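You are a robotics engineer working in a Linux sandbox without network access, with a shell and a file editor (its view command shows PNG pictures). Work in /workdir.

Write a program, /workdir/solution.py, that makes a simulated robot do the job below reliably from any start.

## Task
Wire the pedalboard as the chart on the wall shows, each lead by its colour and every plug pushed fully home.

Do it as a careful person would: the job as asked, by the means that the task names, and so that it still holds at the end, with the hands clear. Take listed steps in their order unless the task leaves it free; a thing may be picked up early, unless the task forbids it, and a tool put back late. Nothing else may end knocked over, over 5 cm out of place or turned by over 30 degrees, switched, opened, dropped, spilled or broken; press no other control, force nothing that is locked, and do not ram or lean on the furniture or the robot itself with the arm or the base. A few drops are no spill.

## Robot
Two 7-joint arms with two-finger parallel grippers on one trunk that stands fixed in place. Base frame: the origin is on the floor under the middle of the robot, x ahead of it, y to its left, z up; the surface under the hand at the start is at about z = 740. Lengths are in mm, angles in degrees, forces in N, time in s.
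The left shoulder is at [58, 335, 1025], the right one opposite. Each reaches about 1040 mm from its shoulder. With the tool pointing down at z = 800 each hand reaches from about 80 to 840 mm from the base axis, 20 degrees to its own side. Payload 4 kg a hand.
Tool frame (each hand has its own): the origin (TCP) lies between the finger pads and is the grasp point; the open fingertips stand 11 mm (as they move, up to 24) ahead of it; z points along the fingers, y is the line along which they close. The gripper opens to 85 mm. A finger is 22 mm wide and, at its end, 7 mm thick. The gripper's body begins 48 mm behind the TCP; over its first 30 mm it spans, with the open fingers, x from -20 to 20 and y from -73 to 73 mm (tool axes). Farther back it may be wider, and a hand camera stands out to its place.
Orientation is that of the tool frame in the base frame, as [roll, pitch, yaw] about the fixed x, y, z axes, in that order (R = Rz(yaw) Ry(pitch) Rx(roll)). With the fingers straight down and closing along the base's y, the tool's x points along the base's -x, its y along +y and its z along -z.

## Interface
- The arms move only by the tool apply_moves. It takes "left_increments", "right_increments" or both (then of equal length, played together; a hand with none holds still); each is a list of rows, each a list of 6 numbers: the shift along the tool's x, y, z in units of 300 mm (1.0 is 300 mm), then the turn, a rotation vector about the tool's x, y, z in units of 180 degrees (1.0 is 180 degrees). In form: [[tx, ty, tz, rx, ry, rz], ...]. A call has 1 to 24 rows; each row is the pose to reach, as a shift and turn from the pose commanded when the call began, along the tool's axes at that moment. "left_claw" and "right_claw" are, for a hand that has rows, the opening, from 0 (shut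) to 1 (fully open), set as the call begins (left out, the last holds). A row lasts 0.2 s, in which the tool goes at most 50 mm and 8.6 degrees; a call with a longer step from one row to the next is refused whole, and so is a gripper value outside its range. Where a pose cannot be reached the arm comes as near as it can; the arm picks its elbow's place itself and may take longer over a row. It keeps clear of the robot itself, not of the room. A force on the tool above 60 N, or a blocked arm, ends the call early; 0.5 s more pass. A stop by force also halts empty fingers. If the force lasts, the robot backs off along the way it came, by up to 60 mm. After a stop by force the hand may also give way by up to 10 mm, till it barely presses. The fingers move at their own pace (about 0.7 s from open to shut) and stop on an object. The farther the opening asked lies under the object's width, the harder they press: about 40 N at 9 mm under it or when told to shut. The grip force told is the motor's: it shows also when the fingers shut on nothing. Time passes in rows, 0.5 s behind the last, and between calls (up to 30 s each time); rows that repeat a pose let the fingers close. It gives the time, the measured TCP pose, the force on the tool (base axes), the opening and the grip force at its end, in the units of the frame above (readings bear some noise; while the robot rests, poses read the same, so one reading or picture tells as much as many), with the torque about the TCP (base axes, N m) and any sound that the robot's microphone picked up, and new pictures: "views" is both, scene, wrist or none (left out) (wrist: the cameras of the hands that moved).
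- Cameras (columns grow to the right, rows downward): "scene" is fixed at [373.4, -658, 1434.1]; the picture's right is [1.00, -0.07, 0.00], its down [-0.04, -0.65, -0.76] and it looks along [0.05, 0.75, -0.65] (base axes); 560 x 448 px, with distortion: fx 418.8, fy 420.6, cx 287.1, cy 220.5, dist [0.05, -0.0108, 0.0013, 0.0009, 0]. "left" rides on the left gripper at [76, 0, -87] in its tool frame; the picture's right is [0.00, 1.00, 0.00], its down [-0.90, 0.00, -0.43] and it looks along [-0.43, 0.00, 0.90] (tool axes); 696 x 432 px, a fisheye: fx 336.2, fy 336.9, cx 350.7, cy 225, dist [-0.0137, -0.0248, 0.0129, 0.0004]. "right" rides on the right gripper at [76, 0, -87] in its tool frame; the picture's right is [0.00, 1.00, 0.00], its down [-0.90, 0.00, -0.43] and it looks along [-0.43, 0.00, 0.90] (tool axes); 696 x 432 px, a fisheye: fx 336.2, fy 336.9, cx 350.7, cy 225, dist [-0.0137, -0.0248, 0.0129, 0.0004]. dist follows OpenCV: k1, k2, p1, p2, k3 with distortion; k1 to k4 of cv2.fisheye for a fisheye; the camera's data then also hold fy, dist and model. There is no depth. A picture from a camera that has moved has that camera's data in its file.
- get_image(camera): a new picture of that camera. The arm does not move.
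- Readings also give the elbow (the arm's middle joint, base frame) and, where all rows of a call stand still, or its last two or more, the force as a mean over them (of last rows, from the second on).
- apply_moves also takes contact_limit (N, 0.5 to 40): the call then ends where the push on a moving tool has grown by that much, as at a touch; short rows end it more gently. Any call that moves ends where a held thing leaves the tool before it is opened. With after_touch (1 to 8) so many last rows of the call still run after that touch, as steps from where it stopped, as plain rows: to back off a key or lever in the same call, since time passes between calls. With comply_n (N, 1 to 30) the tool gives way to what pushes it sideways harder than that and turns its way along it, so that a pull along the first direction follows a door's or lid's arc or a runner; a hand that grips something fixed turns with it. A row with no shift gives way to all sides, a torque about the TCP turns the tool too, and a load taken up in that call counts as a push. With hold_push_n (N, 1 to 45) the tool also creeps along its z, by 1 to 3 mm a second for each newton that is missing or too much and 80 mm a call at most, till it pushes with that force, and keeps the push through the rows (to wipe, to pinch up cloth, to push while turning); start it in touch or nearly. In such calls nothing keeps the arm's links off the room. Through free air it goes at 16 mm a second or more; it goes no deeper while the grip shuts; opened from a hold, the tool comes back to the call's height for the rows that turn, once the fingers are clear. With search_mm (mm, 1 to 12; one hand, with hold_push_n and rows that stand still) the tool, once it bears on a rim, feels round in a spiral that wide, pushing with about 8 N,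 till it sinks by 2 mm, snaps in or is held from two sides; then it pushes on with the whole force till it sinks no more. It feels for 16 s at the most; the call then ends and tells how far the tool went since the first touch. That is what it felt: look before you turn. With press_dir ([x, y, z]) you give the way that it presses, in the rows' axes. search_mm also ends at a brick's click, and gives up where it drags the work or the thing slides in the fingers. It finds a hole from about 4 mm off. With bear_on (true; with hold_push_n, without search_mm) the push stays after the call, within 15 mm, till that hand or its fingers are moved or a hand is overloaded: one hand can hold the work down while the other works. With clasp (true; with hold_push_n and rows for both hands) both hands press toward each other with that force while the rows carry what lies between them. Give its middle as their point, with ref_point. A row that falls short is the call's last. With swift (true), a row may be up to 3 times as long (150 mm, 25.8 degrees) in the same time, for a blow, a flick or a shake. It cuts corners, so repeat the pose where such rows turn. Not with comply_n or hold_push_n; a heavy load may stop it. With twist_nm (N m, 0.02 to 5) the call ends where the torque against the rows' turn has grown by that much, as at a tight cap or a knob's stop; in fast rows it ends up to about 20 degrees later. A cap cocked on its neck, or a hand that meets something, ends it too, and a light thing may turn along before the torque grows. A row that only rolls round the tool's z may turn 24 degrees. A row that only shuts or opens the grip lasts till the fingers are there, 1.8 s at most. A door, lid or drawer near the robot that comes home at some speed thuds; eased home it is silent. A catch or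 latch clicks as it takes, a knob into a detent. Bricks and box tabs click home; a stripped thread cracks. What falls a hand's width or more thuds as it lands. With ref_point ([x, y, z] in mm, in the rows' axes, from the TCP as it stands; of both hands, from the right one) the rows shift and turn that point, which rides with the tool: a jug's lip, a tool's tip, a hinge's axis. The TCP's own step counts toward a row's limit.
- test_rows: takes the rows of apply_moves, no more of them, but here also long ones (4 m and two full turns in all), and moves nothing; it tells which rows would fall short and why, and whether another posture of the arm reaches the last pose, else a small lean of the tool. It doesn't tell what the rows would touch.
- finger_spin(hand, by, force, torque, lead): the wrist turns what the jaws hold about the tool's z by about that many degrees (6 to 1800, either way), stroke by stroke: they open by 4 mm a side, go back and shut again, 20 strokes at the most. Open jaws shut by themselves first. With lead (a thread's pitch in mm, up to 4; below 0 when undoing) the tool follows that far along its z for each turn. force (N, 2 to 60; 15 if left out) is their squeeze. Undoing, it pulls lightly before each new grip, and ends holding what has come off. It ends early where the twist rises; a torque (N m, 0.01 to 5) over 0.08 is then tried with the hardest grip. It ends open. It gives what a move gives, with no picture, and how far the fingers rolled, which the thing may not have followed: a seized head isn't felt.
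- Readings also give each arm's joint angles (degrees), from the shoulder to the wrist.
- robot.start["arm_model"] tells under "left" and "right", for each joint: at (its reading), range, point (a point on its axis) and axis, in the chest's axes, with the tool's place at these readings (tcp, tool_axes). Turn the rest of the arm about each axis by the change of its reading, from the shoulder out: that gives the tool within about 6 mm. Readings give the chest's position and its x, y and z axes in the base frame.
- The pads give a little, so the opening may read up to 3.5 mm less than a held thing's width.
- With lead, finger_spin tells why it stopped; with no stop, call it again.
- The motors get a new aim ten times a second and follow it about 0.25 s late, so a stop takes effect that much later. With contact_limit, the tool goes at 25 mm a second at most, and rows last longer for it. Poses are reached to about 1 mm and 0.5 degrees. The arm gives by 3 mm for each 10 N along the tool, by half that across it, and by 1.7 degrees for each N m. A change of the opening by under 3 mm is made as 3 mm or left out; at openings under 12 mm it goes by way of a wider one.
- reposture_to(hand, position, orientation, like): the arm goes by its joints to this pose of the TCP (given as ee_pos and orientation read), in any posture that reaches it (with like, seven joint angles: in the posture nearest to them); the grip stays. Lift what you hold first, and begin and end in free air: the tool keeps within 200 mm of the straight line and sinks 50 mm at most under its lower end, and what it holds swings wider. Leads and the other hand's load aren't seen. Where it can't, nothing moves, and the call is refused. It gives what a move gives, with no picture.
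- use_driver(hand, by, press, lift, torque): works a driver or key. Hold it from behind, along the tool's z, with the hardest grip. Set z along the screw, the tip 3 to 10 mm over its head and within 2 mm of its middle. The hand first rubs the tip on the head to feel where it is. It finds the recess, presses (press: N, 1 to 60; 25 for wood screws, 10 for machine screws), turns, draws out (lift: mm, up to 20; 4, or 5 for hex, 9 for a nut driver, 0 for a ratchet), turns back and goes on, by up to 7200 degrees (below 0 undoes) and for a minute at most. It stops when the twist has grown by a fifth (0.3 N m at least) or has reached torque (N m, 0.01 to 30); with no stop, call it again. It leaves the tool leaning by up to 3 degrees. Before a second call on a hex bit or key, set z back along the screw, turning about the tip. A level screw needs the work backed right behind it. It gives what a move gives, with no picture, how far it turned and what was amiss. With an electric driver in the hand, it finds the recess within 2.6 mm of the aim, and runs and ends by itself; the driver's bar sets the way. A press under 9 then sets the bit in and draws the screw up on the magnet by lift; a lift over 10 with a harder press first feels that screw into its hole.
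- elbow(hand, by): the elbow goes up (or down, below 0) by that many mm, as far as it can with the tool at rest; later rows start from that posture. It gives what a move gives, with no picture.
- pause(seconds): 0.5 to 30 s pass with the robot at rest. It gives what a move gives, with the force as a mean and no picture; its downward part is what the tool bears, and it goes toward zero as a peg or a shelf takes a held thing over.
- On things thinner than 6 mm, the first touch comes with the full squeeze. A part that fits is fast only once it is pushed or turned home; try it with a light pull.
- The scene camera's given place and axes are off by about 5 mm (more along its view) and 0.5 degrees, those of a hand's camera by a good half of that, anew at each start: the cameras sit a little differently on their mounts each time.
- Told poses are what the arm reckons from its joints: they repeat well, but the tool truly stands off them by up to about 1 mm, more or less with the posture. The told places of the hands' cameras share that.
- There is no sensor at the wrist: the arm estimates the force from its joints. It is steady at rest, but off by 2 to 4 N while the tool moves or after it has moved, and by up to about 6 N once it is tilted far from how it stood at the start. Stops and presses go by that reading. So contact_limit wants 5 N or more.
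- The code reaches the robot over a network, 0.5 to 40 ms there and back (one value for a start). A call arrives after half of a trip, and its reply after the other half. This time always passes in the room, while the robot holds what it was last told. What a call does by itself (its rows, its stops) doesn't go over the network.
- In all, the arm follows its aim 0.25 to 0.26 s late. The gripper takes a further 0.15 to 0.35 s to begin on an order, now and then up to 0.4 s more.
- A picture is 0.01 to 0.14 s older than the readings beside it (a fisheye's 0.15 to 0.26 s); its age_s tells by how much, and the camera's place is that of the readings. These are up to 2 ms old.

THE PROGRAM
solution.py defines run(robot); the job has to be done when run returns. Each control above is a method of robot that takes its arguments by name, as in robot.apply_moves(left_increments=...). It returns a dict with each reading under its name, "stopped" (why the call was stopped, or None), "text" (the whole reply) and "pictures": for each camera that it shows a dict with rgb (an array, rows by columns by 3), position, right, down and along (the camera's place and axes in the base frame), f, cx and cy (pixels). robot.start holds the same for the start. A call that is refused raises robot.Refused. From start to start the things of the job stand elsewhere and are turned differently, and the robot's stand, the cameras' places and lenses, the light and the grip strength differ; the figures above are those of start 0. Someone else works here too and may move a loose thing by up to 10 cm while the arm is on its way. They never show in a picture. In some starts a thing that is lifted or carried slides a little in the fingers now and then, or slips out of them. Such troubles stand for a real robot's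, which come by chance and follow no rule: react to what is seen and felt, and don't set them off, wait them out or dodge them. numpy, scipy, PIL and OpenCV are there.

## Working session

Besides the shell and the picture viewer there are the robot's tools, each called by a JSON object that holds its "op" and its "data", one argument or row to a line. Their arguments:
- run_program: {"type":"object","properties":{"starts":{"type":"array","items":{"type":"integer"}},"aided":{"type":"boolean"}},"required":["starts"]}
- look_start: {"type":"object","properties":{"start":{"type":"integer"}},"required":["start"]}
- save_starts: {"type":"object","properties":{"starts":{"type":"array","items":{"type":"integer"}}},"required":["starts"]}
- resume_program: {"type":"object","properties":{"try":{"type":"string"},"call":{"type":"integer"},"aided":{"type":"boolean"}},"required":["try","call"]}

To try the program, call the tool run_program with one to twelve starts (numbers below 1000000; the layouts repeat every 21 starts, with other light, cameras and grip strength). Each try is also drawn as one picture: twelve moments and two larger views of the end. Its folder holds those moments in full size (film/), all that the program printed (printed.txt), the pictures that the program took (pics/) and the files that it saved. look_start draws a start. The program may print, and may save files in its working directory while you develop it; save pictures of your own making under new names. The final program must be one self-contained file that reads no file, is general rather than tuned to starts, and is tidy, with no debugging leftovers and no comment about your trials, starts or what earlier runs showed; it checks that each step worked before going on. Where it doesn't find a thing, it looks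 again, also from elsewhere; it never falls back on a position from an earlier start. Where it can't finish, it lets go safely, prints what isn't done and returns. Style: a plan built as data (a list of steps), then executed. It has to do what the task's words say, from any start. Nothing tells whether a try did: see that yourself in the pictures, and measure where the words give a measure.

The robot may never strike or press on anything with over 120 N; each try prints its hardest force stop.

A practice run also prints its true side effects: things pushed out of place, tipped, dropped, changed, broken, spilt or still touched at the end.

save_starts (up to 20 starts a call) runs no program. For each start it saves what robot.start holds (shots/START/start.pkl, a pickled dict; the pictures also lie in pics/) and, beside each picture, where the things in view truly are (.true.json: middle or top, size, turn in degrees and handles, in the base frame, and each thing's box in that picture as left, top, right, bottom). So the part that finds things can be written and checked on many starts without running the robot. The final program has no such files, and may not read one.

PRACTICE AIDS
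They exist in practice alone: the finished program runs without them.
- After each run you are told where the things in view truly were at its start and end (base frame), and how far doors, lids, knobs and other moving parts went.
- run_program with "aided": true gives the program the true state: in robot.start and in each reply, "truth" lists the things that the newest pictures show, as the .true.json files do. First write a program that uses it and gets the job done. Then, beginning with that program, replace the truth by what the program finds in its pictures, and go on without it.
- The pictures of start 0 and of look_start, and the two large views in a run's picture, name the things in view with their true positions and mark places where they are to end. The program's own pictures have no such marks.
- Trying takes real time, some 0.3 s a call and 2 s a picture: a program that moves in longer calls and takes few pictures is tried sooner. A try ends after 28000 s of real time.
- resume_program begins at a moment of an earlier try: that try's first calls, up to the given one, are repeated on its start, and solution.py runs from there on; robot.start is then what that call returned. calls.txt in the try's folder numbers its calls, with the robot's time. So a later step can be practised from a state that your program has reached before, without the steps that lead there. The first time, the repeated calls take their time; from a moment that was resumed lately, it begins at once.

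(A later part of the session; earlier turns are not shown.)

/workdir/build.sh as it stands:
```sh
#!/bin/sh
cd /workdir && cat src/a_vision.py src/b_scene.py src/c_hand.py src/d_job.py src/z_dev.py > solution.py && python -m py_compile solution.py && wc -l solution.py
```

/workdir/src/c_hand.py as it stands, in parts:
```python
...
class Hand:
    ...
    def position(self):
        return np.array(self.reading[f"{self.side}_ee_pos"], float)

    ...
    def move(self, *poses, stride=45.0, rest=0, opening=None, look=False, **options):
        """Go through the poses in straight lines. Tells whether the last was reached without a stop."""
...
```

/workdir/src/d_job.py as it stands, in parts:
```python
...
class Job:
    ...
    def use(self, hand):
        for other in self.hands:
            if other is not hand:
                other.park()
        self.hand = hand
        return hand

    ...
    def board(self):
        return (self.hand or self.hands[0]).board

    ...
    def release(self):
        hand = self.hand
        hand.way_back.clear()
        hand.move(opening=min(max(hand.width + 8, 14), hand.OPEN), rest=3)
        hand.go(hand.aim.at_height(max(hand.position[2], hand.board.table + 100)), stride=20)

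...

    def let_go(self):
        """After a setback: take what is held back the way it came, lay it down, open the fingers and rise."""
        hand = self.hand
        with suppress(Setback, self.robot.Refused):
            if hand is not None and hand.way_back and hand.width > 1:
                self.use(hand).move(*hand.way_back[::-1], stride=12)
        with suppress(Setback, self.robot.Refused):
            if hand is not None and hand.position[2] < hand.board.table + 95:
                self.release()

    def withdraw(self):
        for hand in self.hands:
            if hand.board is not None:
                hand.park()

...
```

```bash
cd /workdir && cat src/b_scene.py; cat tmp/lg.sh
```

```text
# ---------------------------------------------------------------- the board and its chart

def find_board(views):
    """Roughly place the board by the tops of its red and blue pedals; None if they don't show."""
    cell, width, depth = 2.0, 48, 57
    aheads, lefts = np.arange(300.0, 950, cell), np.arange(-700.0, 700, cell)
    apart = round((RED_PEDAL - BLUE_PEDAL) / cell)
    shares = {colour: [view.share(colour) for view in views] for colour in ("red", "blue")}
    best, board = 0.3, None
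    for yaw in range(-12, 13, 2):
        level = Board(np.array([0, 0, TABLE_Z + JACK_HEIGHT]), yaw)
        tops = level.at(-aheads[:, None], lefts, PEDAL_HEIGHT)
        pixels = [view.project(tops) for view in views]
        fits = {}
        for colour, images in shares.items():
            seen = sum(lookup(image, uv) for image, uv in zip(images, pixels))
            inner = cv2.boxFilter(seen, -1, (width, depth), normalize=False)
            outer = cv2.boxFilter(seen, -1, (width + 12, depth + 12), normalize=False)
            fits[colour] = np.maximum(inner - (outer - inner) / 2, 0) / (width * depth)
        score = np.sqrt(fits["red"][:, apart:] * fits["blue"][:, :-apart]) * (1 - 0.02 * abs(yaw))
        row, column = np.unravel_index(score.argmax(), score.shape)
        if score[row, column] > best:
            best = score[row, column]
            board = Board(level.at(depth * cell / 2 - aheads[row], lefts[column] - BLUE_PEDAL), yaw)
    return board


JACK_CELL, JACK_RADIUS = 0.25, 6.0


def jack_match(view, board, jack, span):
    """How well the pedal's front looks like this jack, for each shift (up, left) within span."""
    steps = np.arange(-span - JACK_RADIUS, span + JACK_RADIUS + 0.01, JACK_CELL)
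    face = view.sample(view.grey, board.at(0, jack.offset + steps, JACK_HEIGHT + steps[:, None]))
    inner = steps[np.abs(steps) <= JACK_RADIUS + 0.01]
    radius = np.hypot(inner, inner[:, None])
    if jack.takes is PATCH:
        shape, mask = np.clip((radius - 3.0) / 1.2, 0, 1), radius < 5.6
    else:
        shape, mask = np.exp(-((radius - 3.9) / 0.6) ** 2), radius < 5.3
    faces_camera = unit(board.at(0, jack.offset) - view.position) @ board.inward > 0.3
    return correlate(face, shape, mask) * faces_camera


def find_jacks(view, board, span, jacks=JACKS):
    """Where the jacks show on the pedals' front, all shifted alike by up to span: {jack: point}."""
    matches = [jack_match(view, board, jack, span) for jack in jacks]
    joint = sum(np.maximum(cv2.dilate(match, np.ones((9, 9))), 0) ** 4 for match in matches)
    common = np.unravel_index(cv2.GaussianBlur(joint, (0, 0), 3).argmax(), joint.shape)
    near = np.zeros(joint.shape, bool)
    near[tuple(slice(max(at - 10, 1), min(at + 11, len(joint) - 1)) for at in common)] = True
    found = {}
    for jack, match in zip(jacks, matches):
        row, column = np.unravel_index((match * near).argmax(), match.shape)
        if match[row, column] > 0.6:
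            fine = np.array([peak_offset(*match[row - 1:row + 2, column]),
                             peak_offset(*match[row, column - 1:column + 2])])
            if np.abs(fine).max() <= 1:
                up, left = (fine + [row, column]) * JACK_CELL - span
                found[jack] = board.at(0, jack.offset + left, JACK_HEIGHT + up)
    return found


def place_board(views, board, span=32):
    """Shift the board on the table to where its big jacks suit the views best."""
    fronts, lefts = np.mgrid[-40.0:41, -40.0:41]
    score = np.zeros(fronts.shape)
    for view, jack in product(views, [jack for jack in JACKS if jack.takes is PATCH]):
        match = cv2.dilate(np.maximum(jack_match(view, board, jack, span), 0) ** 4, np.ones((25, 25)))
        sights = board.at(fronts, jack.offset + lefts) - view.position
        on_face = view.position + sights * (board.front_of(view.position) / (sights @ board.inward))[..., None]
        shifts = np.dstack([board.left_of(on_face) - jack.offset, on_face[..., 2] - board.middle[2]])
        score += lookup(match, (shifts + span) / JACK_CELL)
    best = cv2.GaussianBlur(score, (0, 0), 2).argmax()
    return Board(board.at(fronts.flat[best], lefts.flat[best]), board.yaw)


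def calibrate(pictures, board):
    """The camera's mount and the board's place that explain the jacks in all pictures; None if none do."""
    board = place_board([View(picture) for picture in pictures], board)
    state = np.r_[np.zeros(6), board.middle, board.yaw]
    for span in (10, 8, 6, 4):
        sightings = []
        for picture in pictures:
            view = View(picture, state[:6])
            found = find_jacks(view, Board(state[6:9], state[9]), span)
            if len(found) >= 2:
                sightings.append((picture, np.array([jack.offset for jack in found], float),
                                  view.project(np.array(list(found.values())))))
        if len(sightings) < 3:
            return None

        def misses(trial):
            return np.concatenate([View(picture, trial[:6]).project(Board(trial[6:9], trial[9]).at(0, offsets))
                                   - pixels for picture, offsets, pixels in sightings]).ravel()

        def unlikely(trial):
            return np.r_[trial[:3] / 3, trial[3:6] / 0.5, [trial[8] - JACK_HEIGHT - TABLE_Z] * 8]

        state = least_squares(lambda trial: np.r_[misses(trial), unlikely(trial)],
                              state, loss="soft_l1", f_scale=0.7).x
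    if len(misses(state)) < 60 or np.median(np.abs(misses(state))) > 0.8:
        return None
    return state[:6], Board(state[6:9], state[9])


def read_chart(view, board):
    """The two jacks that the chart joins in each colour; None if it can't be read."""
    cell, wall = 1.5, -200.0
    lefts, heights = np.arange(-400.0, 400, cell), np.arange(150.0, 450, cell)
    pixels = view.project(board.at(wall, lefts, heights[:, None]))
    boxes = []
    for colour in ("red", "blue"):
        mask = cv2.morphologyEx((lookup(view.share(colour), pixels) > 0.5).astype(np.uint8),
                                cv2.MORPH_OPEN, np.ones((3, 3)))
        count, _, stats, _ = cv2.connectedComponentsWithStats(cv2.morphologyEx(mask, cv2.MORPH_CLOSE,
                                                                               np.ones((7, 7))))
        if count < 2:
            return None
        column, row, width, _, _ = stats[1 + stats[1:, cv2.CC_STAT_AREA].argmax()]
        boxes.append((lefts[column] + (width - 1) * cell / 2, heights[row]))
    red, blue = np.array(boxes)
    scale = (red - blue) / (RED_PEDAL - BLUE_PEDAL)
    wiring = {colour: [] for colour in LEAD_COLOURS}
    shares = {colour: view.share(colour) for colour in LEAD_COLOURS}
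    for jack in JACKS:
        left, foot = blue + scale * (jack.offset - BLUE_PEDAL)
        below = board.at(wall, left + scale[0] * np.arange(-9.0, 10), foot - scale[0] * np.arange(6.0, 24)[:, None])
        for colour, share in shares.items():
            if np.median(view.sample(share, below).max(axis=1)) > 0.4:
                wiring[colour].append(jack)
    wiring = {colour: jacks for colour, jacks in wiring.items() if jacks}
    pairs = all(len(jacks) == 2 and jacks[0].takes is jacks[1].takes for jacks in wiring.values())
    return wiring if pairs and len(wiring) == len(LEAD_COLOURS) else None


def plug_at(board, colour, jack, gap=0.0):
    """A plug in line with the jack, with this gap between its body and the pedal."""
    return Plug(colour, jack.takes, board.at(gap + jack.takes.body / 2, jack.offset), board.inward)


def find_in_jack(view, board, colour, jack):
    """The plug of this colour that sticks in the jack, however deep; None if there is none."""
    kind, share = jack.takes, view.share(colour)
    gaps = np.arange(-4.0, kind.pin)
    middles = board.at(gaps + kind.body / 2, jack.offset, JACK_HEIGHT + 3)
    acrosses = np.linspace(-0.6, 0.6, 5) * kind.radius
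    body = view.sample(share, patch(middles, board.yaw, np.linspace(-0.4, 0.5, 10) * -kind.body, acrosses))
    boot = view.sample(share, patch(middles, board.yaw, -kind.body / 2 - np.arange(6.0, 10), acrosses))
    score = body.mean(axis=1) - boot.mean(axis=1)
    if score.max() < 0.4:
        return None
    guess = plug_at(board, colour, jack, gaps[score.argmax()])
    return fit_plug(view, guess, [6, 1, 0.1, 1, 0.1], reaches=(9, 3, 2))


# ---------------------------------------------------------------- the leads on the table

FAINT, PLAIN = 0.85, 1.25   # likeness of a plug that is partly covered, and of one in full view
NEAR_LIMIT = 250.0          # nothing is drawn farther from the board, toward the table's edge
DEBUG = []


@dataclass(frozen=True)
class Grasp:
    """The fingers come down at a landing, slide along the table to a point of a lead, and shut there."""
    landing: np.ndarray
    opening: float
    point: np.ndarray
    yaw: float
    on_cable: bool
    cost: float


class TableMap:
    """The table in front of the board as one view shows it, with a pixel to the mm."""
    FRONTS, LEFTS = np.arange(0.0, 331), np.arange(-350.0, 351)

    def __init__(self, view, board, kinds, occupied):
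        self.view, self.board = view, board
        self.points = board.at(self.FRONTS[:, None], self.LEFTS, 6.0)
        self.pixels = view.project(self.points)
        sights = self.points - view.position
        at_jacks = view.position + sights * (board.middle[2] - view.position[2]) / sights[..., 2:]
        self.shares, self.plugs = {}, {}
        for colour, kind in kinds.items():
            share = self.layer(view.share(colour))
            highlights = cv2.morphologyEx(share, cv2.MORPH_CLOSE, disc(11)) * self.layer(view.sheen(colour))
            self.shares[colour] = np.maximum(share, highlights)
            usable = (unit(sights)[..., 2] < -0.62) & (self.FRONTS[:, None] > 14)
            for jack in occupied.get(colour, ()):
                usable &= (board.front_of(at_jacks) > 42) | (np.abs(board.left_of(at_jacks) - jack.offset) > 14)
            self.plugs[colour] = self.find_plugs(colour, kind, usable)

    def layer(self, image):
        return lookup(image, self.pixels)

    def cells(self, points):
        return np.stack([self.board.left_of(points) - self.LEFTS[0], self.board.front_of(points)], axis=-1)

    def sample(self, layer, points):
        return lookup(layer, self.cells(points))

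    def find_plugs(self, colour, kind, usable):
        """The loose plugs of a colour: a thick bar with a bare pin before it, a black boot and a thin cable behind."""
        share, grey = self.shares[colour], self.layer(self.view.grey)
        plain = np.clip(2 - self.layer(self.view.saturation) / 0.14, 0, 1)
        dark = np.clip(2 - 2 * grey / (cv2.blur(grey, (31, 31)) + 5), 0, 1) * (1 - share)
        solid = cv2.morphologyEx(share, cv2.MORPH_OPEN, disc(9))
        thin = cv2.dilate(share - solid, np.ones((5, 5)))
        thick = (cv2.blur(solid, (11, 11)) > 0.3) & usable
        middles, yaws = self.points[::2, ::2][thick[::2, ::2]][:, None], np.arange(-180.0, 180, 6)
        half, radius = kind.body / 2, kind.radius

        def seen(layer, alongs, acrosses):
            return self.sample(layer, patch(middles, yaws, alongs, acrosses)).mean(axis=2)

        body = seen((share + solid) / 2, np.linspace(2 - half, half - 2, 7), [1.8 - radius, 0, radius - 1.8])
        flanks = seen(np.maximum(solid, 0.4 * (1 - plain)), np.linspace(-half, half, 5), [-radius - 4, radius + 4])
        ends = seen(solid, [-half - 13, -half - 6, half + 6], [-4, 0, 4])
        boot = seen(dark, -half - np.array([4, 6, 8]), [0])
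        cable = seen(thin, -half - kind.boot - np.array([4, 8, 12]), [0])
        pin = seen(plain, half + np.linspace(5, kind.pin + 8, 6), [-1, 1])
        score = body - flanks - ends + 0.3 * (boot + cable + pin)
        found = []
        while score.size and score.max() > FAINT and len(found) < 2:
            index, turn = np.unravel_index(score.argmax(), score.shape)
            middle = np.r_[middles[index, 0, :2], self.board.table + radius]
            guess = Plug(colour, kind, middle, heading(yaws[turn]), score.max())
            found.append(fit_plug(self.view, guess, [4, 4, 0.1, 8, 0.1]))
            DEBUG.append((found[-1], score.max(), [f[index, turn] for f in (body, flanks, ends, boot, cable, pin)]))
            offsets = middles[:, 0] - middle
            score[(np.abs(offsets @ guess.axis) < 0.9 * kind.body)
                  & (np.abs(offsets @ np.cross(UP, guess.axis)) < 1.7 * radius)] = 0
        return found

    def cable_behind(self, plug):
        """Points on the cable behind a plug, each with its direction, as far as it can be followed."""
        course, turns = [(plug.tail, plug.yaw)], np.arange(-30.0, 31, 3)
        for _ in range(22):
            point, yaw = course[-1]
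            onward = patch(point, yaw + turns, [-4, -7, -10, -13], [-1, 0, 1])
            follows = self.sample(self.shares[plug.colour], onward).mean(axis=1) - 0.003 * np.abs(turns)
            if follows.max() < 0.2:
                break
            yaw += turns[follows.argmax()]
            course.append((point - 5 * heading(yaw), yaw))
        return course

    def crossings(self, plug):
        """Where other leads lie over a plug or its cable: their colours, and how far behind its tail."""
        course = np.array([plug.tip] + [point for point, _ in self.cable_behind(plug)])
        marks = np.r_[-np.linalg.norm(plug.tip - plug.tail), 5.0 * np.arange(len(course) - 1)]
        behind = np.arange(marks[0], marks[-1])
        line = np.transpose([np.interp(behind, marks, values) for values in course.T])
        own = self.sample(self.shares[plug.colour], line)
        return [(colour, distance) for colour, share in self.shares.items() if colour != plug.colour
                for distance in behind[(self.sample(share, line) > 0.7) & (own < 0.3)]]

    def drawn(self, plugs, cable=()):
        """A layer with the shapes of these plugs and of a cable through these points."""
        layer = np.zeros(self.points.shape[:2], np.uint8)
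        for plug in plugs:
            for alongs, radius in (([-0.5, 0.5], plug.kind.radius), ([-0.5 - plug.kind.boot / plug.kind.body,
                                                                      0.5 + plug.kind.pin / plug.kind.body], 3.2)):
                corners = patch(plug.middle, plug.yaw, np.multiply(alongs, plug.kind.body), [-radius, radius])
                cv2.fillConvexPoly(layer, np.rint(self.cells(corners[[0, 1, 3, 2]])).astype(np.int32), 1)
        if len(cable):
            cv2.polylines(layer, [np.rint(self.cells(np.array(cable))).astype(np.int32)], False, 1, 3)
        return layer


class Surroundings:
    """What lies around a loose plug, and the ways to take its lead."""

    def __init__(self, table, plug, fixed_colours):
        self.table, self.plug, self.course = table, plug, table.cable_behind(plug)
        self.fixed_colours = fixed_colours
        lead = table.drawn([plug], [point for point, _ in self.course])
        plugs = table.drawn(other for other in sum(table.plugs.values(), [])
                            if other.likeness > PLAIN and np.linalg.norm(other.middle - plug.middle) > 8)
        own = table.shares[plug.colour] > 0.5
        alike = own & (cv2.dilate(lead, np.ones((7, 7))) == 0)
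        others = ~own & (sum(share for colour, share in table.shares.items() if colour != plug.colour) > 0.4)
        fixed = others & (sum(table.shares[colour] for colour in fixed_colours) > 0.4)
        self.lead, self.fixed, self.clutter = np.float32([lead, fixed, alike | others | plugs])
        self.unwanted = self.clutter * (1 + 2 * (plugs | fixed))

    def across(self, layer, point, yaw, alongs, acrosses):
        """For each distance to the left of a point, how much of the layer lies along there."""
        return self.table.sample(layer, patch(point, yaw, alongs, acrosses)).reshape(len(acrosses), -1).sum(axis=1)

    def straddle(self, point, yaw, on_cable):
        """The best stand of the fingers at either side of the lead: its middle, opening and cost."""
        reaches, cost = [], 0.0
        for side in (1, -1):
            lead, clutter, unwanted = (self.across(layer, point, yaw, np.arange(-12, 13), side * np.arange(40))
                                       for layer in (self.lead, self.clutter, self.unwanted))
            nearest = min(np.count_nonzero(lead > 0.5) + 2, 20)
            inner = np.arange(nearest, 28)
            under_finger = np.cumsum(clutter)[inner + 8] - np.cumsum(clutter)[inner - 2]
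            between = np.cumsum(unwanted)[inner - 2]
            costs = 3 * under_finger + (3 if on_cable else 1) * between + np.abs(inner - nearest - 1)
            reaches.append(inner[costs.argmin()])
            cost += costs.min()
        return point + (reaches[0] - reaches[1]) / 2 * heading(yaw + 90), float(sum(reaches)), cost

    def hook(self, goal):
        """How far behind the plug's tail a plugged lead lies over it that is also in its way to the goal, or None."""
        way = np.linspace(self.plug.tail, goal, 200)
        return max((behind for colour, behind in self.table.crossings(self.plug)
                    if colour in self.fixed_colours and -25 < behind < 35
                    and self.table.sample(self.table.shares[colour], way[20:]).max() > 0.5), default=None)

    def swept(self, layer, start, end):
        """How much of the layer the fingers sweep between two places along the plug, ahead of its grip."""
        alongs = np.arange(min(start, end) - 11, max(start, end) + 12)
        return self.across(layer, self.plug.grip, self.plug.yaw, alongs, range(-17, 18)).sum()

    def grasps(self, yaw, goal):
        """The ways to take the plug with the tool at this yaw, and the ways to take its cable."""
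        plug, hook = self.plug, self.hook(goal)
        risk = 200 * (hook is not None) + self.is_covered() * self.swept(self.fixed, -22, -plug.kind.pin - 15)
        for ahead in np.arange(-52.0, 53, 4):
            landing, opening, cost = self.straddle(plug.grip + ahead * plug.axis, yaw, False)
            cost += 0.4 * abs(ahead) + self.swept(self.clutter, ahead, 0) * (0.7 if ahead < 0 else 0.4)
            yield Grasp(landing, opening, plug.grip, yaw, False, cost + risk)
        for index, (point, cable_yaw) in enumerate(self.course[1:]):
            landing, opening, cost = self.straddle(point, cable_yaw, True)
            cost += 2 * index + 200 * (hook is not None and 5 * index < hook)
            cost += 0.5 * self.across(self.fixed, point, cable_yaw, np.arange(-60, -11), range(-9, 10)).sum()
            cost += 4 * max(self.table.board.front_of(point - 40 * heading(cable_yaw)) - NEAR_LIMIT, 0)
            yield Grasp(landing, opening, landing, cable_yaw, True, cost)

    def is_covered(self):
        """Whether something lies across the plug's front or its pin."""
        plug = self.plug
        alongs = np.arange(plug.kind.grip + plug.kind.pin)
        return self.across(self.clutter, plug.grip, plug.yaw, alongs, range(-4, 5)).sum() > 8
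#!/bin/sh
grep -v -E "  push|screws|colour|score|truth|STEP (ready|find|cal|read|take)" runs/$1/log.txt | sed -e 's/STEP plug the//; s/ lead into//; s/ centre.*//; s/  */ /g; s/\. / /g; s/\.\]/]/g' | cut -c1-${2:-170}
```

```bash
cd /workdir && python - <<'E'
import re
p='src/d_job.py'; s=open(p).read()
old=s[s.index("    def let_go(self):"):s.index("    def withdraw(self):")]
new='''    def let_go(self):
        """After a setback: take what is held back the way it came, lay it down, open the fingers and rise."""
        hand = self.hand
        if hand is None:
            return
        way_back, hand.way_back = hand.way_back[::-1], []
        with suppress(Setback, self.robot.Refused):
            if way_back and hand.width > 1:
                self.use(hand).move(*way_back, stride=12)
        with suppress(Setback, self.robot.Refused):
            if way_back or hand.position[2] < hand.board.table + 95:
                self.release()

'''
s=s.replace(old,new); open(p,'w').write(s)
E
./build.sh
```

```text
1394 solution.py
```

{"op": "run_program", "data": {
  "starts": [250,247,246,233,240,237,243,238,231,232,249,251],
  "aided": false
}}

```text
start 250: the program ran to its end; ended at 554 s after 276 calls; force stops 0; side effects: none; picture: runs/020_start250/film.png
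truly, at the start (base frame, mm): yellow patch lead middle [382.0, 92.0, 743.0]; yellow patch plug middle [485.0, 142.0, 747.0], turned -77.0 degrees; yellow patch plug middle [496.0, 92.0, 747.0], turned -77.0 degrees; green patch lead middle [272.0, -75.0, 743.0]; green patch plug middle [366.0, -10.0, 747.0], turned -68.0 degrees; green patch plug middle [385.0, -59.0, 747.0], turned -69.0 degrees; orange power lead middle [373.0, -11.0, 743.0]; orange power plug middle [476.0, 10.0, 746.0], turned -93.0 degrees; orange power plug middle [473.0, -42.0, 746.0], turned -93.0 degrees; purple power lead middle [363.0, -144.0, 743.0]; purple power plug middle [465.0, -126.0, 746.0], turned -95.0 degrees; purple power plug middle [461.0, -178.0, 746.0], turned -95.0 degrees; knurled bushing nut middle [271.0, -315.0, 755.0], turned -90.0 degrees; knurled bushing nut middle [271.0, -355.0, 755.0], turned -90.0 degrees; bushing holder middle [271.0, -375.0, 747.0], turned -90.0 degrees; knurled bushing nut middle [271.0, -395.0, 755.0], turned -90.0 degrees
truly, at the end (base frame, mm): yellow patch lead middle [426.0, 133.0, 764.0]; yellow patch plug middle [535.0, 157.0, 783.0], turned -90.0 degrees; yellow patch plug middle [535.0, 106.0, 783.0], turned -90.0 degrees; green patch lead middle [433.0, -44.0, 768.0]; green patch plug middle [535.0, 40.0, 783.0], turned -90.0 degrees; green patch plug middle [535.0, -126.0, 783.0], turned -90.0 degrees; orange power lead middle [430.0, 28.0, 763.0]; orange power plug middle [528.0, 73.0, 783.0], turned -90.0 degrees; orange power plug middle [528.0, -11.0, 783.0], turned -90.0 degrees; purple power lead middle [430.0, -116.0, 763.0]; purple power plug middle [528.0, -75.0, 783.0], turned -90.0 degrees; purple power plug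 middle [528.0, -159.0, 783.0], turned -90.0 degrees; knurled bushing nut middle [271.0, -435.0, 755.0], turned -90.0 degrees; knurled bushing nut middle [271.0, -395.0, 755.0], turned -90.0 degrees; ukulele neck middle [369.0, -535.0, 752.0], turned -90.0 degrees; knurled bushing nut middle [271.0, -355.0, 755.0], turned -90.0 degrees
truly, parts that move: door lever turns from 0 (shut) to 40 (open) degrees: -0 at the start, -0 to -0 on the way, -0 at the end
The pedalboard is wired.

start 247: the program ran to its end; ended at 529 s after 255 calls; force stops 0; side effects: none; picture: runs/020_start247/film.png
truly, at the start (base frame, mm): yellow patch lead middle [262.0, 131.0, 743.0]; yellow patch plug middle [374.0, 151.0, 747.0], turned -93.0 degrees; yellow patch plug middle [372.0, 99.0, 747.0], turned -93.0 degrees; green patch lead middle [404.0, -235.0, 743.0]; green patch plug middle [497.0, -168.0, 747.0], turned -67.0 degrees; green patch plug middle [517.0, -216.0, 747.0], turned -67.0 degrees; orange power lead middle [378.0, 113.0, 743.0]; orange power plug middle [480.0, 136.0, 746.0], turned -92.0 degrees; orange power plug middle [478.0, 84.0, 746.0], turned -92.0 degrees; purple power lead middle [339.0, -98.0, 743.0]; purple power plug middle [441.0, -117.0, 746.0], turned -115.0 degrees; purple power plug middle [419.0, -164.0, 746.0], turned -115.0 degrees; knurled bushing nut middle [271.0, -365.0, 755.0], turned -90.0 degrees; knurled bushing nut middle [271.0, -405.0, 755.0], turned -90.0 degrees; bushing holder middle [271.0, -425.0, 747.0], turned -90.0 degrees; knurled bushing nut middle [271.0, -445.0, 755.0], turned -90.0 degrees
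truly, at the end (base frame, mm): yellow patch lead middle [426.0, 81.0, 763.0]; yellow patch plug middle [535.0, 107.0, 783.0], turned -90.0 degrees; yellow patch plug middle [535.0, 56.0, 783.0], turned -90.0 degrees; green patch lead middle [435.0, -99.0, 763.0]; green patch plug middle [535.0, -10.0, 783.0], turned -90.0 degrees; green patch plug middle [535.0, -176.0, 783.0], turned -90.0 degrees; orange power lead middle [430.0, -18.0, 764.0]; orange power plug middle [528.0, 23.0, 783.0], turned -90.0 degrees; orange power plug middle [528.0, -61.0, 783.0], turned -90.0 degrees; purple power lead middle [435.0, -144.0, 766.0]; purple power plug middle [528.0, -125.0, 783.0], turned -90.0 degrees; purple power plug middle [528.0, -209.0, 783.0], turned -90.0 degrees; knurled bushing nut middle [271.0, -405.0, 755.0], turned -90.0 degrees; knurled bushing nut middle [271.0, -445.0, 755.0], turned -90.0 degrees; knurled bushing nut middle [271.0, -365.0, 755.0], turned -90.0 degrees; knurled bushing nut middle [271.0, -485.0, 755.0], turned -90.0 degrees
truly, parts that move: door lever turns from 0 (shut) to 40 (open) degrees: -0 at the start, -0 to -0 on the way, -0 at the end
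The pedalboard is wired.

start 246: the program ran to its end; ended at 572 s after 260 calls; force stops 0; side effects: none; picture: runs/020_start246/film.png
truly, at the start (base frame, mm): yellow patch lead middle [354.0, 215.0, 743.0]; yellow patch plug middle [468.0, 200.0, 747.0], turned -111.0 degrees; yellow patch plug middle [449.0, 151.0, 747.0], turned -111.0 degrees; green patch lead middle [278.0, -68.0, 743.0]; green patch plug middle [387.0, -35.0, 747.0], turned -86.0 degrees; green patch plug middle [390.0, -87.0, 747.0], turned -86.0 degrees; orange power lead middle [307.0, 66.0, 744.0]; orange power plug middle [413.0, 62.0, 746.0], turned -104.0 degrees; orange power plug middle [395.0, 12.0, 746.0], turned -110.0 degrees; purple power lead middle [391.0, 6.0, 743.0]; purple power plug middle [492.0, -22.0, 746.0], turned -120.0 degrees; purple power plug middle [466.0, -67.0, 746.0], turned -120.0 degrees; knurled bushing nut middle [271.0, -315.0, 755.0], turned -90.0 degrees; knurled bushing nut middle [271.0, -355.0, 755.0], turned -90.0 degrees; knurled bushing nut middle [271.0, -395.0, 755.0], turned -90.0 degrees; bushing holder middle [271.0, -375.0, 747.0], turned -90.0 degrees
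truly, at the end (base frame, mm): yellow patch lead middle [426.0, 131.0, 764.0]; yellow patch plug middle [535.0, 157.0, 783.0], turned -90.0 degrees; yellow patch plug middle [535.0, 106.0, 783.0], turned -90.0 degrees; green patch lead middle [435.0, -37.0, 767.0]; green patch plug middle [535.0, 40.0, 783.0], turned -90.0 degrees; green patch plug middle [535.0, -126.0, 783.0], turned -90.0 degrees; orange power lead middle [430.0, 31.0, 764.0]; orange power plug middle [528.0, 73.0, 783.0], turned -90.0 degrees; orange power plug middle [528.0, -11.0, 783.0], turned -90.0 degrees; purple power lead middle [430.0, -112.0, 762.0]; purple power plug middle [528.0, -75.0, 783.0], turned -90.0 degrees; purple power plug middle [528.0, -159.0, 783.0], turned -90.0 degrees; knurled bushing nut middle [271.0, -435.0, 755.0], turned -90.0 degrees; knurled bushing nut middle [271.0, -395.0, 755.0], turned -90.0 degrees; ukulele neck middle [369.0, -534.0, 752.0], turned -90.0 degrees; knurled bushing nut middle [271.0, -355.0, 755.0], turned -90.0 degrees
truly, parts that move: door lever turns from 0 (shut) to 40 (open) degrees: -0 at the start, -0 to -0 on the way, -0 at the end
plug the green lead into FUZZ OUT: the plug is not home in FUZZ OUT
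The pedalboard is wired.

start 233: the program ran to its end; ended at 564 s after 264 calls; force stops 0; side effects: none; picture: runs/020_start233/film.png
truly, at the start (base frame, mm): yellow patch lead middle [351.0, 137.0, 743.0]; yellow patch plug middle [451.0, 193.0, 747.0], turned -74.0 degrees; yellow patch plug middle [465.0, 143.0, 747.0], turned -74.0 degrees; green patch lead middle [371.0, -19.0, 745.0]; green patch plug middle [482.0, 0.0, 747.0], turned -94.0 degrees; green patch plug middle [478.0, -52.0, 747.0], turned -94.0 degrees; orange power lead middle [265.0, -25.0, 743.0]; orange power plug middle [365.0, 6.0, 746.0], turned -87.0 degrees; orange power plug middle [367.0, -46.0, 746.0], turned -87.0 degrees; purple power lead middle [405.0, -264.0, 743.0]; purple power plug middle [483.0, -206.0, 746.0], turned -56.0 degrees; purple power plug middle [512.0, -249.0, 746.0], turned -56.0 degrees; knurled bushing nut middle [271.0, -315.0, 755.0], turned -90.0 degrees; knurled bushing nut middle [271.0, -355.0, 755.0], turned -90.0 degrees
truly, at the end (base frame, mm): yellow patch lead middle [426.0, 130.0, 764.0]; yellow patch plug middle [535.0, 157.0, 783.0], turned -90.0 degrees; yellow patch plug middle [535.0, 106.0, 783.0], turned -90.0 degrees; green patch lead middle [434.0, -45.0, 765.0]; green patch plug middle [535.0, 40.0, 783.0], turned -90.0 degrees; green patch plug middle [535.0, -126.0, 783.0], turned -90.0 degrees; orange power lead middle [430.0, 34.0, 764.0]; orange power plug middle [528.0, 73.0, 783.0], turned -90.0 degrees; orange power plug middle [528.0, -11.0, 783.0], turned -90.0 degrees; purple power lead middle [432.0, -101.0, 763.0]; purple power plug middle [528.0, -75.0, 783.0], turned -90.0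 degrees; purple power plug middle [528.0, -159.0, 783.0], turned -90.0 degrees; knurled bushing nut middle [271.0, -435.0, 755.0], turned -90.0 degrees; knurled bushing nut middle [271.0, -395.0, 755.0], turned -90.0 degrees; ukulele neck middle [369.0, -535.0, 752.0], turned -90.0 degrees; knurled bushing nut middle [271.0, -355.0, 755.0], turned -90.0 degrees
truly, parts that move: door lever turns from 0 (shut) to 40 (open) degrees: -0 at the start, -0 to -0 on the way, -0 at the end
The pedalboard is wired.

start 240: the program ran to its end; ended at 579 s after 278 calls; force stops 0; side effects: none; picture: runs/020_start240/film.png
truly, at the start (base frame, mm): yellow patch lead middle [356.0, 116.0, 744.0]; yellow patch plug middle [431.0, 201.0, 747.0], turned -59.0 degrees; yellow patch plug middle [462.0, 160.0, 747.0], turned -52.0 degrees; green patch lead middle [374.0, 31.0, 746.0]; green patch plug middle [479.0, -9.0, 747.0], turned -120.0 degrees; green patch plug middle [466.0, -32.0, 747.0], turned -113.0 degrees; orange power lead middle [299.0, 88.0, 744.0]; orange power plug middle [391.0, 125.0, 746.0], turned -88.0 degrees; orange power plug middle [405.0, 85.0, 747.0], turned -76.0 degrees; purple power lead middle [300.0, -108.0, 743.0]; purple power plug middle [404.0, -116.0, 746.0], turned -109.0 degrees; purple power plug middle [387.0, -165.0, 746.0], turned -109.0 degrees; knurled bushing nut middle [271.0, -315.0, 755.0], turned -90.0 degrees; knurled bushing nut middle [271.0, -355.0, 755.0], turned -90.0 degrees; bushing holder middle [271.0, -375.0, 747.0], turned -90.0 degrees
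truly, at the end (base frame, mm): yellow patch lead middle [441.0, 92.0, 765.0]; yellow patch plug middle [535.0, 157.0, 783.0], turned -90.0 degrees; yellow patch plug middle [535.0, 106.0, 783.0], turned -90.0 degrees; green patch lead middle [438.0, -25.0, 768.0]; green patch plug middle [535.0, 40.0, 783.0], turned -90.0 degrees; green patch plug middle [535.0, -126.0, 783.0], turned -90.0 degrees; orange power lead middle [429.0, 29.0, 766.0]; orange power plug middle [528.0, 73.0, 783.0], turned -90.0 degrees; orange power plug middle [528.0, -11.0, 783.0], turned -90.0 degrees; purple power lead middle [430.0, -116.0, 763.0]; purple power plug middle [528.0, -75.0, 783.0], turned -90.0 degrees; purple power plug middle [528.0, -159.0, 783.0], turned -90.0 degrees; knurled bushing nut middle [271.0, -435.0, 755.0], turned -90.0 degrees; knurled bushing nut middle [271.0, -395.0, 755.0], turned -90.0 degrees; ukulele neck middle [369.0, -535.0, 752.0], turned -90.0 degrees; knurled bushing nut middle [271.0, -355.0, 755.0], turned -90.0 degrees
truly, parts that move: door lever turns from 0 (shut) to 40 (open) degrees: -0 at the start, -0 to -0 on the way, -0 at the end
plug the green lead into ECHO IN: the fingers have not got the plug alone
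plug the green lead into ECHO IN: the fingers have not got the plug alone
plug the green lead into ECHO IN: the fingers have not got the plug alone
plug the green lead into FUZZ OUT: the fingers have not got the plug alone
The pedalboard is wired.

start 237: the program ran to its end; ended at 604 s after 295 calls; force stops 0; side effects: none; picture: runs/020_start237/film.png
truly, at the start (base frame, mm): yellow patch lead middle [324.0, 145.0, 745.0]; yellow patch plug middle [427.0, 196.0, 747.0], turned -77.0 degrees; yellow patch plug middle [439.0, 145.0, 747.0], turned -79.0 degrees; green patch lead middle [383.0, -59.0, 743.0]; green patch plug middle [484.0, -8.0, 747.0], turned -77.0 degrees; green patch plug middle [496.0, -58.0, 747.0], turned -77.0 degrees; orange power lead middle [413.0, 142.0, 743.0]; orange power plug middle [514.0, 167.0, 746.0], turned -91.0 degrees; orange power plug middle [514.0, 115.0, 746.0], turned -91.0 degrees; purple power lead middle [290.0, -117.0, 743.0]; purple power plug middle [393.0, -101.0, 746.0], turned -94.0 degrees; purple power plug middle [388.0, -153.0, 746.0], turned -96.0 degrees; knurled bushing nut middle [271.0, -315.0, 755.0], turned -90.0 degrees; knurled bushing nut middle [271.0, -355.0, 755.0], turned -90.0 degrees; knurled bushing nut middle [271.0, -395.0, 755.0], turned -90.0 degrees; bushing holder middle [271.0, -375.0, 747.0], turned -90.0 degrees
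truly, at the end (base frame, mm): yellow patch lead middle [426.0, 132.0, 764.0]; yellow patch plug middle [535.0, 157.0, 783.0], turned -90.0 degrees; yellow patch plug middle [535.0, 106.0, 783.0], turned -90.0 degrees; green patch lead middle [434.0, -44.0, 764.0]; green patch plug middle [535.0, 40.0, 783.0], turned -90.0 degrees; green patch plug middle [535.0, -126.0, 783.0], turned -90.0 degrees; orange power lead middle [430.0, 31.0, 764.0]; orange power plug middle [528.0, 73.0, 783.0], turned -90.0 degrees; orange power plug middle [528.0, -11.0, 783.0], turned -90.0 degrees; purple power lead middle [430.0, -118.0, 762.0]; purple power plug middle [528.0, -75.0, 782.0], turned -90.0 degrees; purple power plug middle [528.0, -159.0, 783.0], turned -90.0 degrees; knurled bushing nut middle [271.0, -435.0, 755.0], turned -90.0 degrees; knurled bushing nut middle [271.0, -395.0, 755.0], turned -90.0 degrees; ukulele neck middle [369.0, -534.0, 752.0], turned -90.0 degrees; knurled bushing nut middle [271.0, -355.0, 755.0], turned -90.0 degrees
truly, parts that move: door lever turns from 0 (shut) to 40 (open) degrees: -0 at the start, -0 to -0 on the way, -0 at the end
plug the green lead into ECHO IN: the fingers shut on nothing
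The pedalboard is wired.

start 243: the program ran to its end; ended at 484 s after 235 calls; force stops 0; side effects: none; picture: runs/020_start243/film.png
truly, at the start (base frame, mm): yellow patch lead middle [269.0, 190.0, 743.0]; yellow patch plug middle [383.0, 193.0, 747.0], turned -101.0 degrees; yellow patch plug middle [373.0, 142.0, 747.0], turned -101.0 degrees; green patch lead middle [403.0, 14.0, 743.0]; green patch plug middle [517.0, -7.0, 747.0], turned -122.0 degrees; green patch plug middle [490.0, -51.0, 747.0], turned -122.0 degrees; orange power lead middle [332.0, 86.0, 743.0]; orange power plug middle [436.0, 94.0, 746.0], turned -100.0 degrees; orange power plug middle [427.0, 43.0, 746.0], turned -100.0 degrees; purple power lead middle [274.0, -214.0, 743.0]; purple power plug middle [354.0, -146.0, 746.0], turned -64.0 degrees; purple power plug middle [377.0, -193.0, 746.0], turned -64.0 degrees; knurled bushing nut middle [271.0, -315.0, 755.0], turned -90.0 degrees; knurled bushing nut middle [271.0, -355.0, 755.0], turned -90.0 degrees; bushing holder middle [271.0, -375.0, 747.0], turned -90.0 degrees; knurled bushing nut middle [271.0, -395.0, 755.0], turned -90.0 degrees
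truly, at the end (base frame, mm): yellow patch lead middle [426.0, 131.0, 763.0]; yellow patch plug middle [535.0, 157.0, 783.0], turned -90.0 degrees; yellow patch plug middle [535.0, 106.0, 783.0], turned -90.0 degrees; green patch lead middle [434.0, -50.0, 767.0]; green patch plug middle [535.0, 40.0, 783.0], turned -90.0 degrees; green patch plug middle [535.0, -126.0, 783.0], turned -90.0 degrees; orange power lead middle [430.0, 29.0, 765.0]; orange power plug middle [528.0, 73.0, 783.0], turned -90.0 degrees; orange power plug middle [528.0, -11.0, 783.0], turned -90.0 degrees; purple power lead middle [430.0, -117.0, 763.0]; purple power plug middle [528.0, -75.0, 783.0], turned -90.0 degrees; purple power plug middle [528.0, -159.0, 783.0], turned -90.0 degrees; knurled bushing nut middle [271.0, -435.0, 755.0], turned -90.0 degrees; knurled bushing nut middle [271.0, -395.0, 755.0], turned -90.0 degrees; ukulele neck middle [369.0, -535.0, 752.0], turned -90.0 degrees; knurled bushing nut middle [271.0, -355.0, 755.0], turned -90.0 degrees
truly, parts that move: door lever turns from 0 (shut) to 40 (open) degrees: -0 at the start, -0 to -0 on the way, -0 at the end
The pedalboard is wired.

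start 238: the program ran to its end; ended at 518 s after 244 calls; force stops 0; side effects: none; picture: runs/020_start238/film.png
truly, at the start (base frame, mm): yellow patch lead middle [446.0, 164.0, 743.0]; yellow patch plug middle [559.0, 177.0, 747.0], turned -98.0 degrees; yellow patch plug middle [554.0, 125.0, 747.0], turned -97.0 degrees; green patch lead middle [444.0, -42.0, 743.0]; green patch plug middle [545.0, -44.0, 747.0], turned -87.0 degrees; green patch plug middle [547.0, -96.0, 747.0], turned -87.0 degrees; orange power lead middle [356.0, 179.0, 744.0]; orange power plug middle [454.0, 151.0, 746.0], turned -119.0 degrees; orange power plug middle [433.0, 106.0, 746.0], turned -121.0 degrees; purple power lead middle [301.0, -48.0, 743.0]; purple power plug middle [405.0, -53.0, 746.0], turned -107.0 degrees; purple power plug middle [390.0, -102.0, 746.0], turned -107.0 degrees; knurled bushing nut middle [321.0, -265.0, 755.0], turned -90.0 degrees; knurled bushing nut middle [321.0, -305.0, 755.0], turned -90.0 degrees; bushing holder middle [321.0, -325.0, 747.0], turned -90.0 degrees; knurled bushing nut middle [321.0, -345.0, 755.0], turned -90.0 degrees
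truly, at the end (base frame, mm): yellow patch lead middle [476.0, 182.0, 763.0]; yellow patch plug middle [585.0, 207.0, 783.0], turned -90.0 degrees; yellow patch plug middle [585.0, 156.0, 783.0], turned -90.0 degrees; green patch lead middle [488.0, 18.0, 763.0]; green patch plug middle [585.0, 90.0, 783.0], turned -90.0 degrees; green patch plug middle [585.0, -76.0, 783.0], turned -90.0 degrees; orange power lead middle [480.0, 80.0, 763.0]; orange power plug middle [578.0, 123.0, 783.0], turned -90.0 degrees; orange power plug middle [578.0, 39.0, 783.0], turned -90.0 degrees; purple power lead middle [480.0, -65.0, 764.0]; purple power plug middle [578.0, -25.0, 783.0], turned -90.0 degrees; purple power plug middle [578.0, -109.0, 783.0], turned -90.0 degrees; knurled bushing nut middle [321.0, -385.0, 755.0], turned -90.0 degrees; ukulele neck middle [419.0, -484.0, 752.0], turned -90.0 degrees; white string guide middle [330.0, -450.0, 746.0], turned -90.0 degrees; knurled bushing nut middle [321.0, -345.0, 755.0], turned -90.0 degrees
The pedalboard is wired.

start 231: the program ran to its end; ended at 466 s after 226 calls; force stops 0; side effects: none; picture: runs/020_start231/film.png
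truly, at the start (base frame, mm): yellow patch lead middle [359.0, 150.0, 744.0]; yellow patch plug middle [455.0, 211.0, 747.0], turned -69.0 degrees; yellow patch plug middle [473.0, 162.0, 747.0], turned -71.0 degrees; green patch lead middle [310.0, -102.0, 743.0]; green patch plug middle [390.0, -22.0, 747.0], turned -58.0 degrees; green patch plug middle [418.0, -66.0, 747.0], turned -58.0 degrees; orange power lead middle [336.0, 104.0, 744.0]; orange power plug middle [438.0, 92.0, 746.0], turned -110.0 degrees; orange power plug middle [423.0, 45.0, 746.0], turned -113.0 degrees; purple power lead middle [342.0, -245.0, 743.0]; purple power plug middle [424.0, -179.0, 746.0], turned -66.0 degrees; purple power plug middle [445.0, -227.0, 746.0], turned -66.0 degrees; knurled bushing nut middle [271.0, -315.0, 755.0], turned -90.0 degrees; knurled bushing nut middle [271.0, -355.0, 755.0], turned -90.0 degrees; bushing holder middle [271.0, -375.0, 747.0], turned -90.0 degrees; knurled bushing nut middle [271.0, -395.0, 755.0], turned -90.0 degrees
truly, at the end (base frame, mm): yellow patch lead middle [429.0, 112.0, 764.0]; yellow patch plug middle [535.0, 157.0, 783.0], turned -90.0 degrees; yellow patch plug middle [535.0, 106.0, 783.0], turned -90.0 degrees; green patch lead middle [435.0, -43.0, 763.0]; green patch plug middle [535.0, 40.0, 783.0], turned -90.0 degrees; green patch plug middle [535.0, -126.0, 783.0], turned -90.0 degrees; orange power lead middle [430.0, 40.0, 764.0]; orange power plug middle [528.0, 73.0, 783.0], turned -90.0 degrees; orange power plug middle [528.0, -11.0, 783.0], turned -90.0 degrees; purple power lead middle [430.0, -116.0, 764.0]; purple power plug middle [528.0, -75.0, 783.0], turned -90.0 degrees; purple power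 plug middle [528.0, -159.0, 783.0], turned -91.0 degrees; knurled bushing nut middle [271.0, -435.0, 755.0], turned -90.0 degrees; knurled bushing nut middle [271.0, -395.0, 755.0], turned -90.0 degrees; ukulele neck middle [369.0, -535.0, 752.0], turned -90.0 degrees; knurled bushing nut middle [271.0, -355.0, 755.0], turned -90.0 degrees
truly, parts that move: door lever turns from 0 (shut) to 40 (open) degrees: -0 at the start, -0 to -0 on the way, -0 at the end
The pedalboard is wired.

start 232: the program ran to its end; ended at 487 s after 238 calls; force stops 0; side effects: none; picture: runs/020_start232/film.png
truly, at the start (base frame, mm): yellow patch lead middle [379.0, 117.0, 746.0]; yellow patch plug middle [461.0, 189.0, 747.0], turned -53.0 degrees; yellow patch plug middle [492.0, 148.0, 747.0], turned -53.0 degrees; green patch lead middle [291.0, -69.0, 743.0]; green patch plug middle [397.0, -26.0, 747.0], turned -81.0 degrees; green patch plug middle [405.0, -77.0, 747.0], turned -81.0 degrees; orange power lead middle [309.0, 93.0, 743.0]; orange power plug middle [414.0, 89.0, 746.0], turned -107.0 degrees; orange power plug middle [399.0, 39.0, 746.0], turned -107.0 degrees; purple power lead middle [398.0, -196.0, 743.0]; purple power plug middle [491.0, -149.0, 746.0], turned -78.0 degrees; purple power plug middle [502.0, -200.0, 746.0], turned -78.0 degrees; knurled bushing nut middle [271.0, -315.0, 755.0], turned -90.0 degrees; knurled bushing nut middle [271.0, -355.0, 755.0], turned -90.0 degrees; bushing holder middle [271.0, -375.0, 747.0], turned -90.0 degrees; knurled bushing nut middle [271.0, -395.0, 755.0], turned -90.0 degrees
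truly, at the end (base frame, mm): yellow patch lead middle [428.0, 147.0, 764.0]; yellow patch plug middle [535.0, 157.0, 783.0], turned -90.0 degrees; yellow patch plug middle [535.0, 106.0, 783.0], turned -90.0 degrees; green patch lead middle [435.0, -42.0, 763.0]; green patch plug middle [535.0, 40.0, 783.0], turned -90.0 degrees; green patch plug middle [535.0, -126.0, 783.0], turned -90.0 degrees; orange power lead middle [430.0, 31.0, 763.0]; orange power plug middle [528.0, 73.0, 783.0], turned -90.0 degrees; orange power plug middle [528.0, -11.0, 783.0], turned -90.0 degrees; purple power lead middle [430.0, -116.0, 764.0]; purple power plug middle [528.0, -75.0, 783.0], turned -90.0 degrees; purple power plug middle [528.0, -159.0, 783.0], turned -90.0 degrees; knurled bushing nut middle [271.0, -435.0, 755.0], turned -90.0 degrees; knurled bushing nut middle [271.0, -395.0, 755.0], turned -90.0 degrees; ukulele neck middle [369.0, -534.0, 752.0], turned -90.0 degrees; knurled bushing nut middle [271.0, -355.0, 755.0], turned -90.0 degrees
truly, parts that move: door lever turns from 0 (shut) to 40 (open) degrees: -0 at the start, -0 to -0 on the way, -0 at the end
The pedalboard is wired.

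start 249: the program ran to its end; ended at 455 s after 218 calls; force stops 0; side effects: none; picture: runs/020_start249/film.png
truly, at the start (base frame, mm): yellow patch lead middle [369.0, 67.0, 743.0]; yellow patch plug middle [475.0, 110.0, 747.0], turned -81.0 degrees; yellow patch plug middle [482.0, 59.0, 747.0], turned -84.0 degrees; green patch lead middle [399.0, -172.0, 743.0]; green patch plug middle [505.0, -130.0, 747.0], turned -81.0 degrees; green patch plug middle [513.0, -181.0, 747.0], turned -81.0 degrees; orange power lead middle [332.0, 19.0, 744.0]; orange power plug middle [431.0, 6.0, 746.0], turned -112.0 degrees; orange power plug middle [423.0, -41.0, 746.0], turned -114.0 degrees; purple power lead middle [354.0, -328.0, 743.0]; purple power plug middle [438.0, -266.0, 746.0], turned -68.0 degrees; purple power plug middle [457.0, -314.0, 746.0], turned -68.0 degrees; knurled bushing nut middle [321.0, -415.0, 755.0], turned -90.0 degrees; knurled bushing nut middle [321.0, -455.0, 755.0], turned -90.0 degrees; bushing holder middle [321.0, -475.0, 747.0], turned -90.0 degrees; knurled bushing nut middle [321.0, -495.0, 755.0], turned -90.0 degrees
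truly, at the end (base frame, mm): yellow patch lead middle [476.0, 32.0, 763.0]; yellow patch plug middle [585.0, 57.0, 783.0], turned -90.0 degrees; yellow patch plug middle [585.0, 6.0, 783.0], turned -90.0 degrees; green patch lead middle [485.0, -143.0, 763.0]; green patch plug middle [585.0, -60.0, 783.0], turned -90.0 degrees; green patch plug middle [585.0, -226.0, 783.0], turned -90.0 degrees; orange power lead middle [480.0, -69.0, 764.0]; orange power plug middle [578.0, -27.0, 783.0], turned -90.0 degrees; orange power plug middle [578.0, -111.0, 783.0], turned -90.0 degrees; purple power lead middle [480.0, -216.0, 764.0]; purple power plug middle [578.0, -175.0, 783.0], turned -90.0 degrees; purple power plug middle [578.0, -259.0, 783.0], turned -90.0 degrees; knurled bushing nut middle [321.0, -415.0, 755.0], turned -90.0 degrees; knurled bushing nut middle [321.0, -455.0, 755.0], turned -90.0 degrees; knurled bushing nut middle [321.0, -495.0, 755.0], turned -90.0 degrees; bushing holder middle [321.0, -475.0, 747.0], turned -90.0 degrees
truly, parts that move: door lever turns from 0 (shut) to 40 (open) degrees: -0 at the start, -0 to -0 on the way, -0 at the end
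The pedalboard is wired.

start 251: the program ran to its end; ended at 529 s after 259 calls; force stops 0; side effects: none; picture: runs/020_start251/film.png
truly, at the start (base frame, mm): yellow patch lead middle [375.0, 204.0, 743.0]; yellow patch plug middle [489.0, 204.0, 747.0], turned -103.0 degrees; yellow patch plug middle [478.0, 154.0, 747.0], turned -103.0 degrees; green patch lead middle [390.0, -113.0, 746.0]; green patch plug middle [482.0, -47.0, 747.0], turned -67.0 degrees; green patch plug middle [502.0, -95.0, 747.0], turned -67.0 degrees; orange power lead middle [315.0, -17.0, 743.0]; orange power plug middle [418.0, 1.0, 746.0], turned -95.0 degrees; orange power plug middle [413.0, -50.0, 746.0], turned -95.0 degrees; purple power lead middle [396.0, -143.0, 743.0]; purple power plug middle [500.0, -160.0, 746.0], turned -111.0 degrees; purple power plug middle [476.0, -206.0, 746.0], turned -113.0 degrees; knurled bushing nut middle [271.0, -315.0, 755.0], turned -90.0 degrees; knurled bushing nut middle [271.0, -355.0, 755.0], turned -90.0 degrees; bushing holder middle [271.0, -375.0, 747.0], turned -90.0 degrees; knurled bushing nut middle [271.0, -395.0, 755.0], turned -90.0 degrees
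truly, at the end (base frame, mm): yellow patch lead middle [426.0, 131.0, 764.0]; yellow patch plug middle [535.0, 157.0, 783.0], turned -90.0 degrees; yellow patch plug middle [535.0, 106.0, 783.0], turned -90.0 degrees; green patch lead middle [434.0, -42.0, 765.0]; green patch plug middle [535.0, 40.0, 783.0], turned -90.0 degrees; green patch plug middle [535.0, -126.0, 783.0], turned -90.0 degrees; orange power lead middle [430.0, 32.0, 763.0]; orange power plug middle [528.0, 73.0, 783.0], turned -90.0 degrees; orange power plug middle [528.0, -11.0, 783.0], turned -90.0 degrees; purple power lead middle [430.0, -116.0, 764.0]; purple power plug middle [528.0, -75.0, 783.0], turned -90.0 degrees; purple power plug middle [528.0, -159.0, 783.0], turned -90.0 degrees; knurled bushing nut middle [271.0, -435.0, 755.0], turned -90.0 degrees; knurled bushing nut middle [271.0, -395.0, 755.0], turned -90.0 degrees; ukulele neck middle [369.0, -534.0, 752.0], turned -90.0 degrees; knurled bushing nut middle [271.0, -355.0, 755.0], turned -90.0 degrees
truly, parts that move: door lever turns from 0 (shut) to 40 (open) degrees: -0 at the start, -0 to -0 on the way, -0 at the end
The pedalboard is wired.
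```

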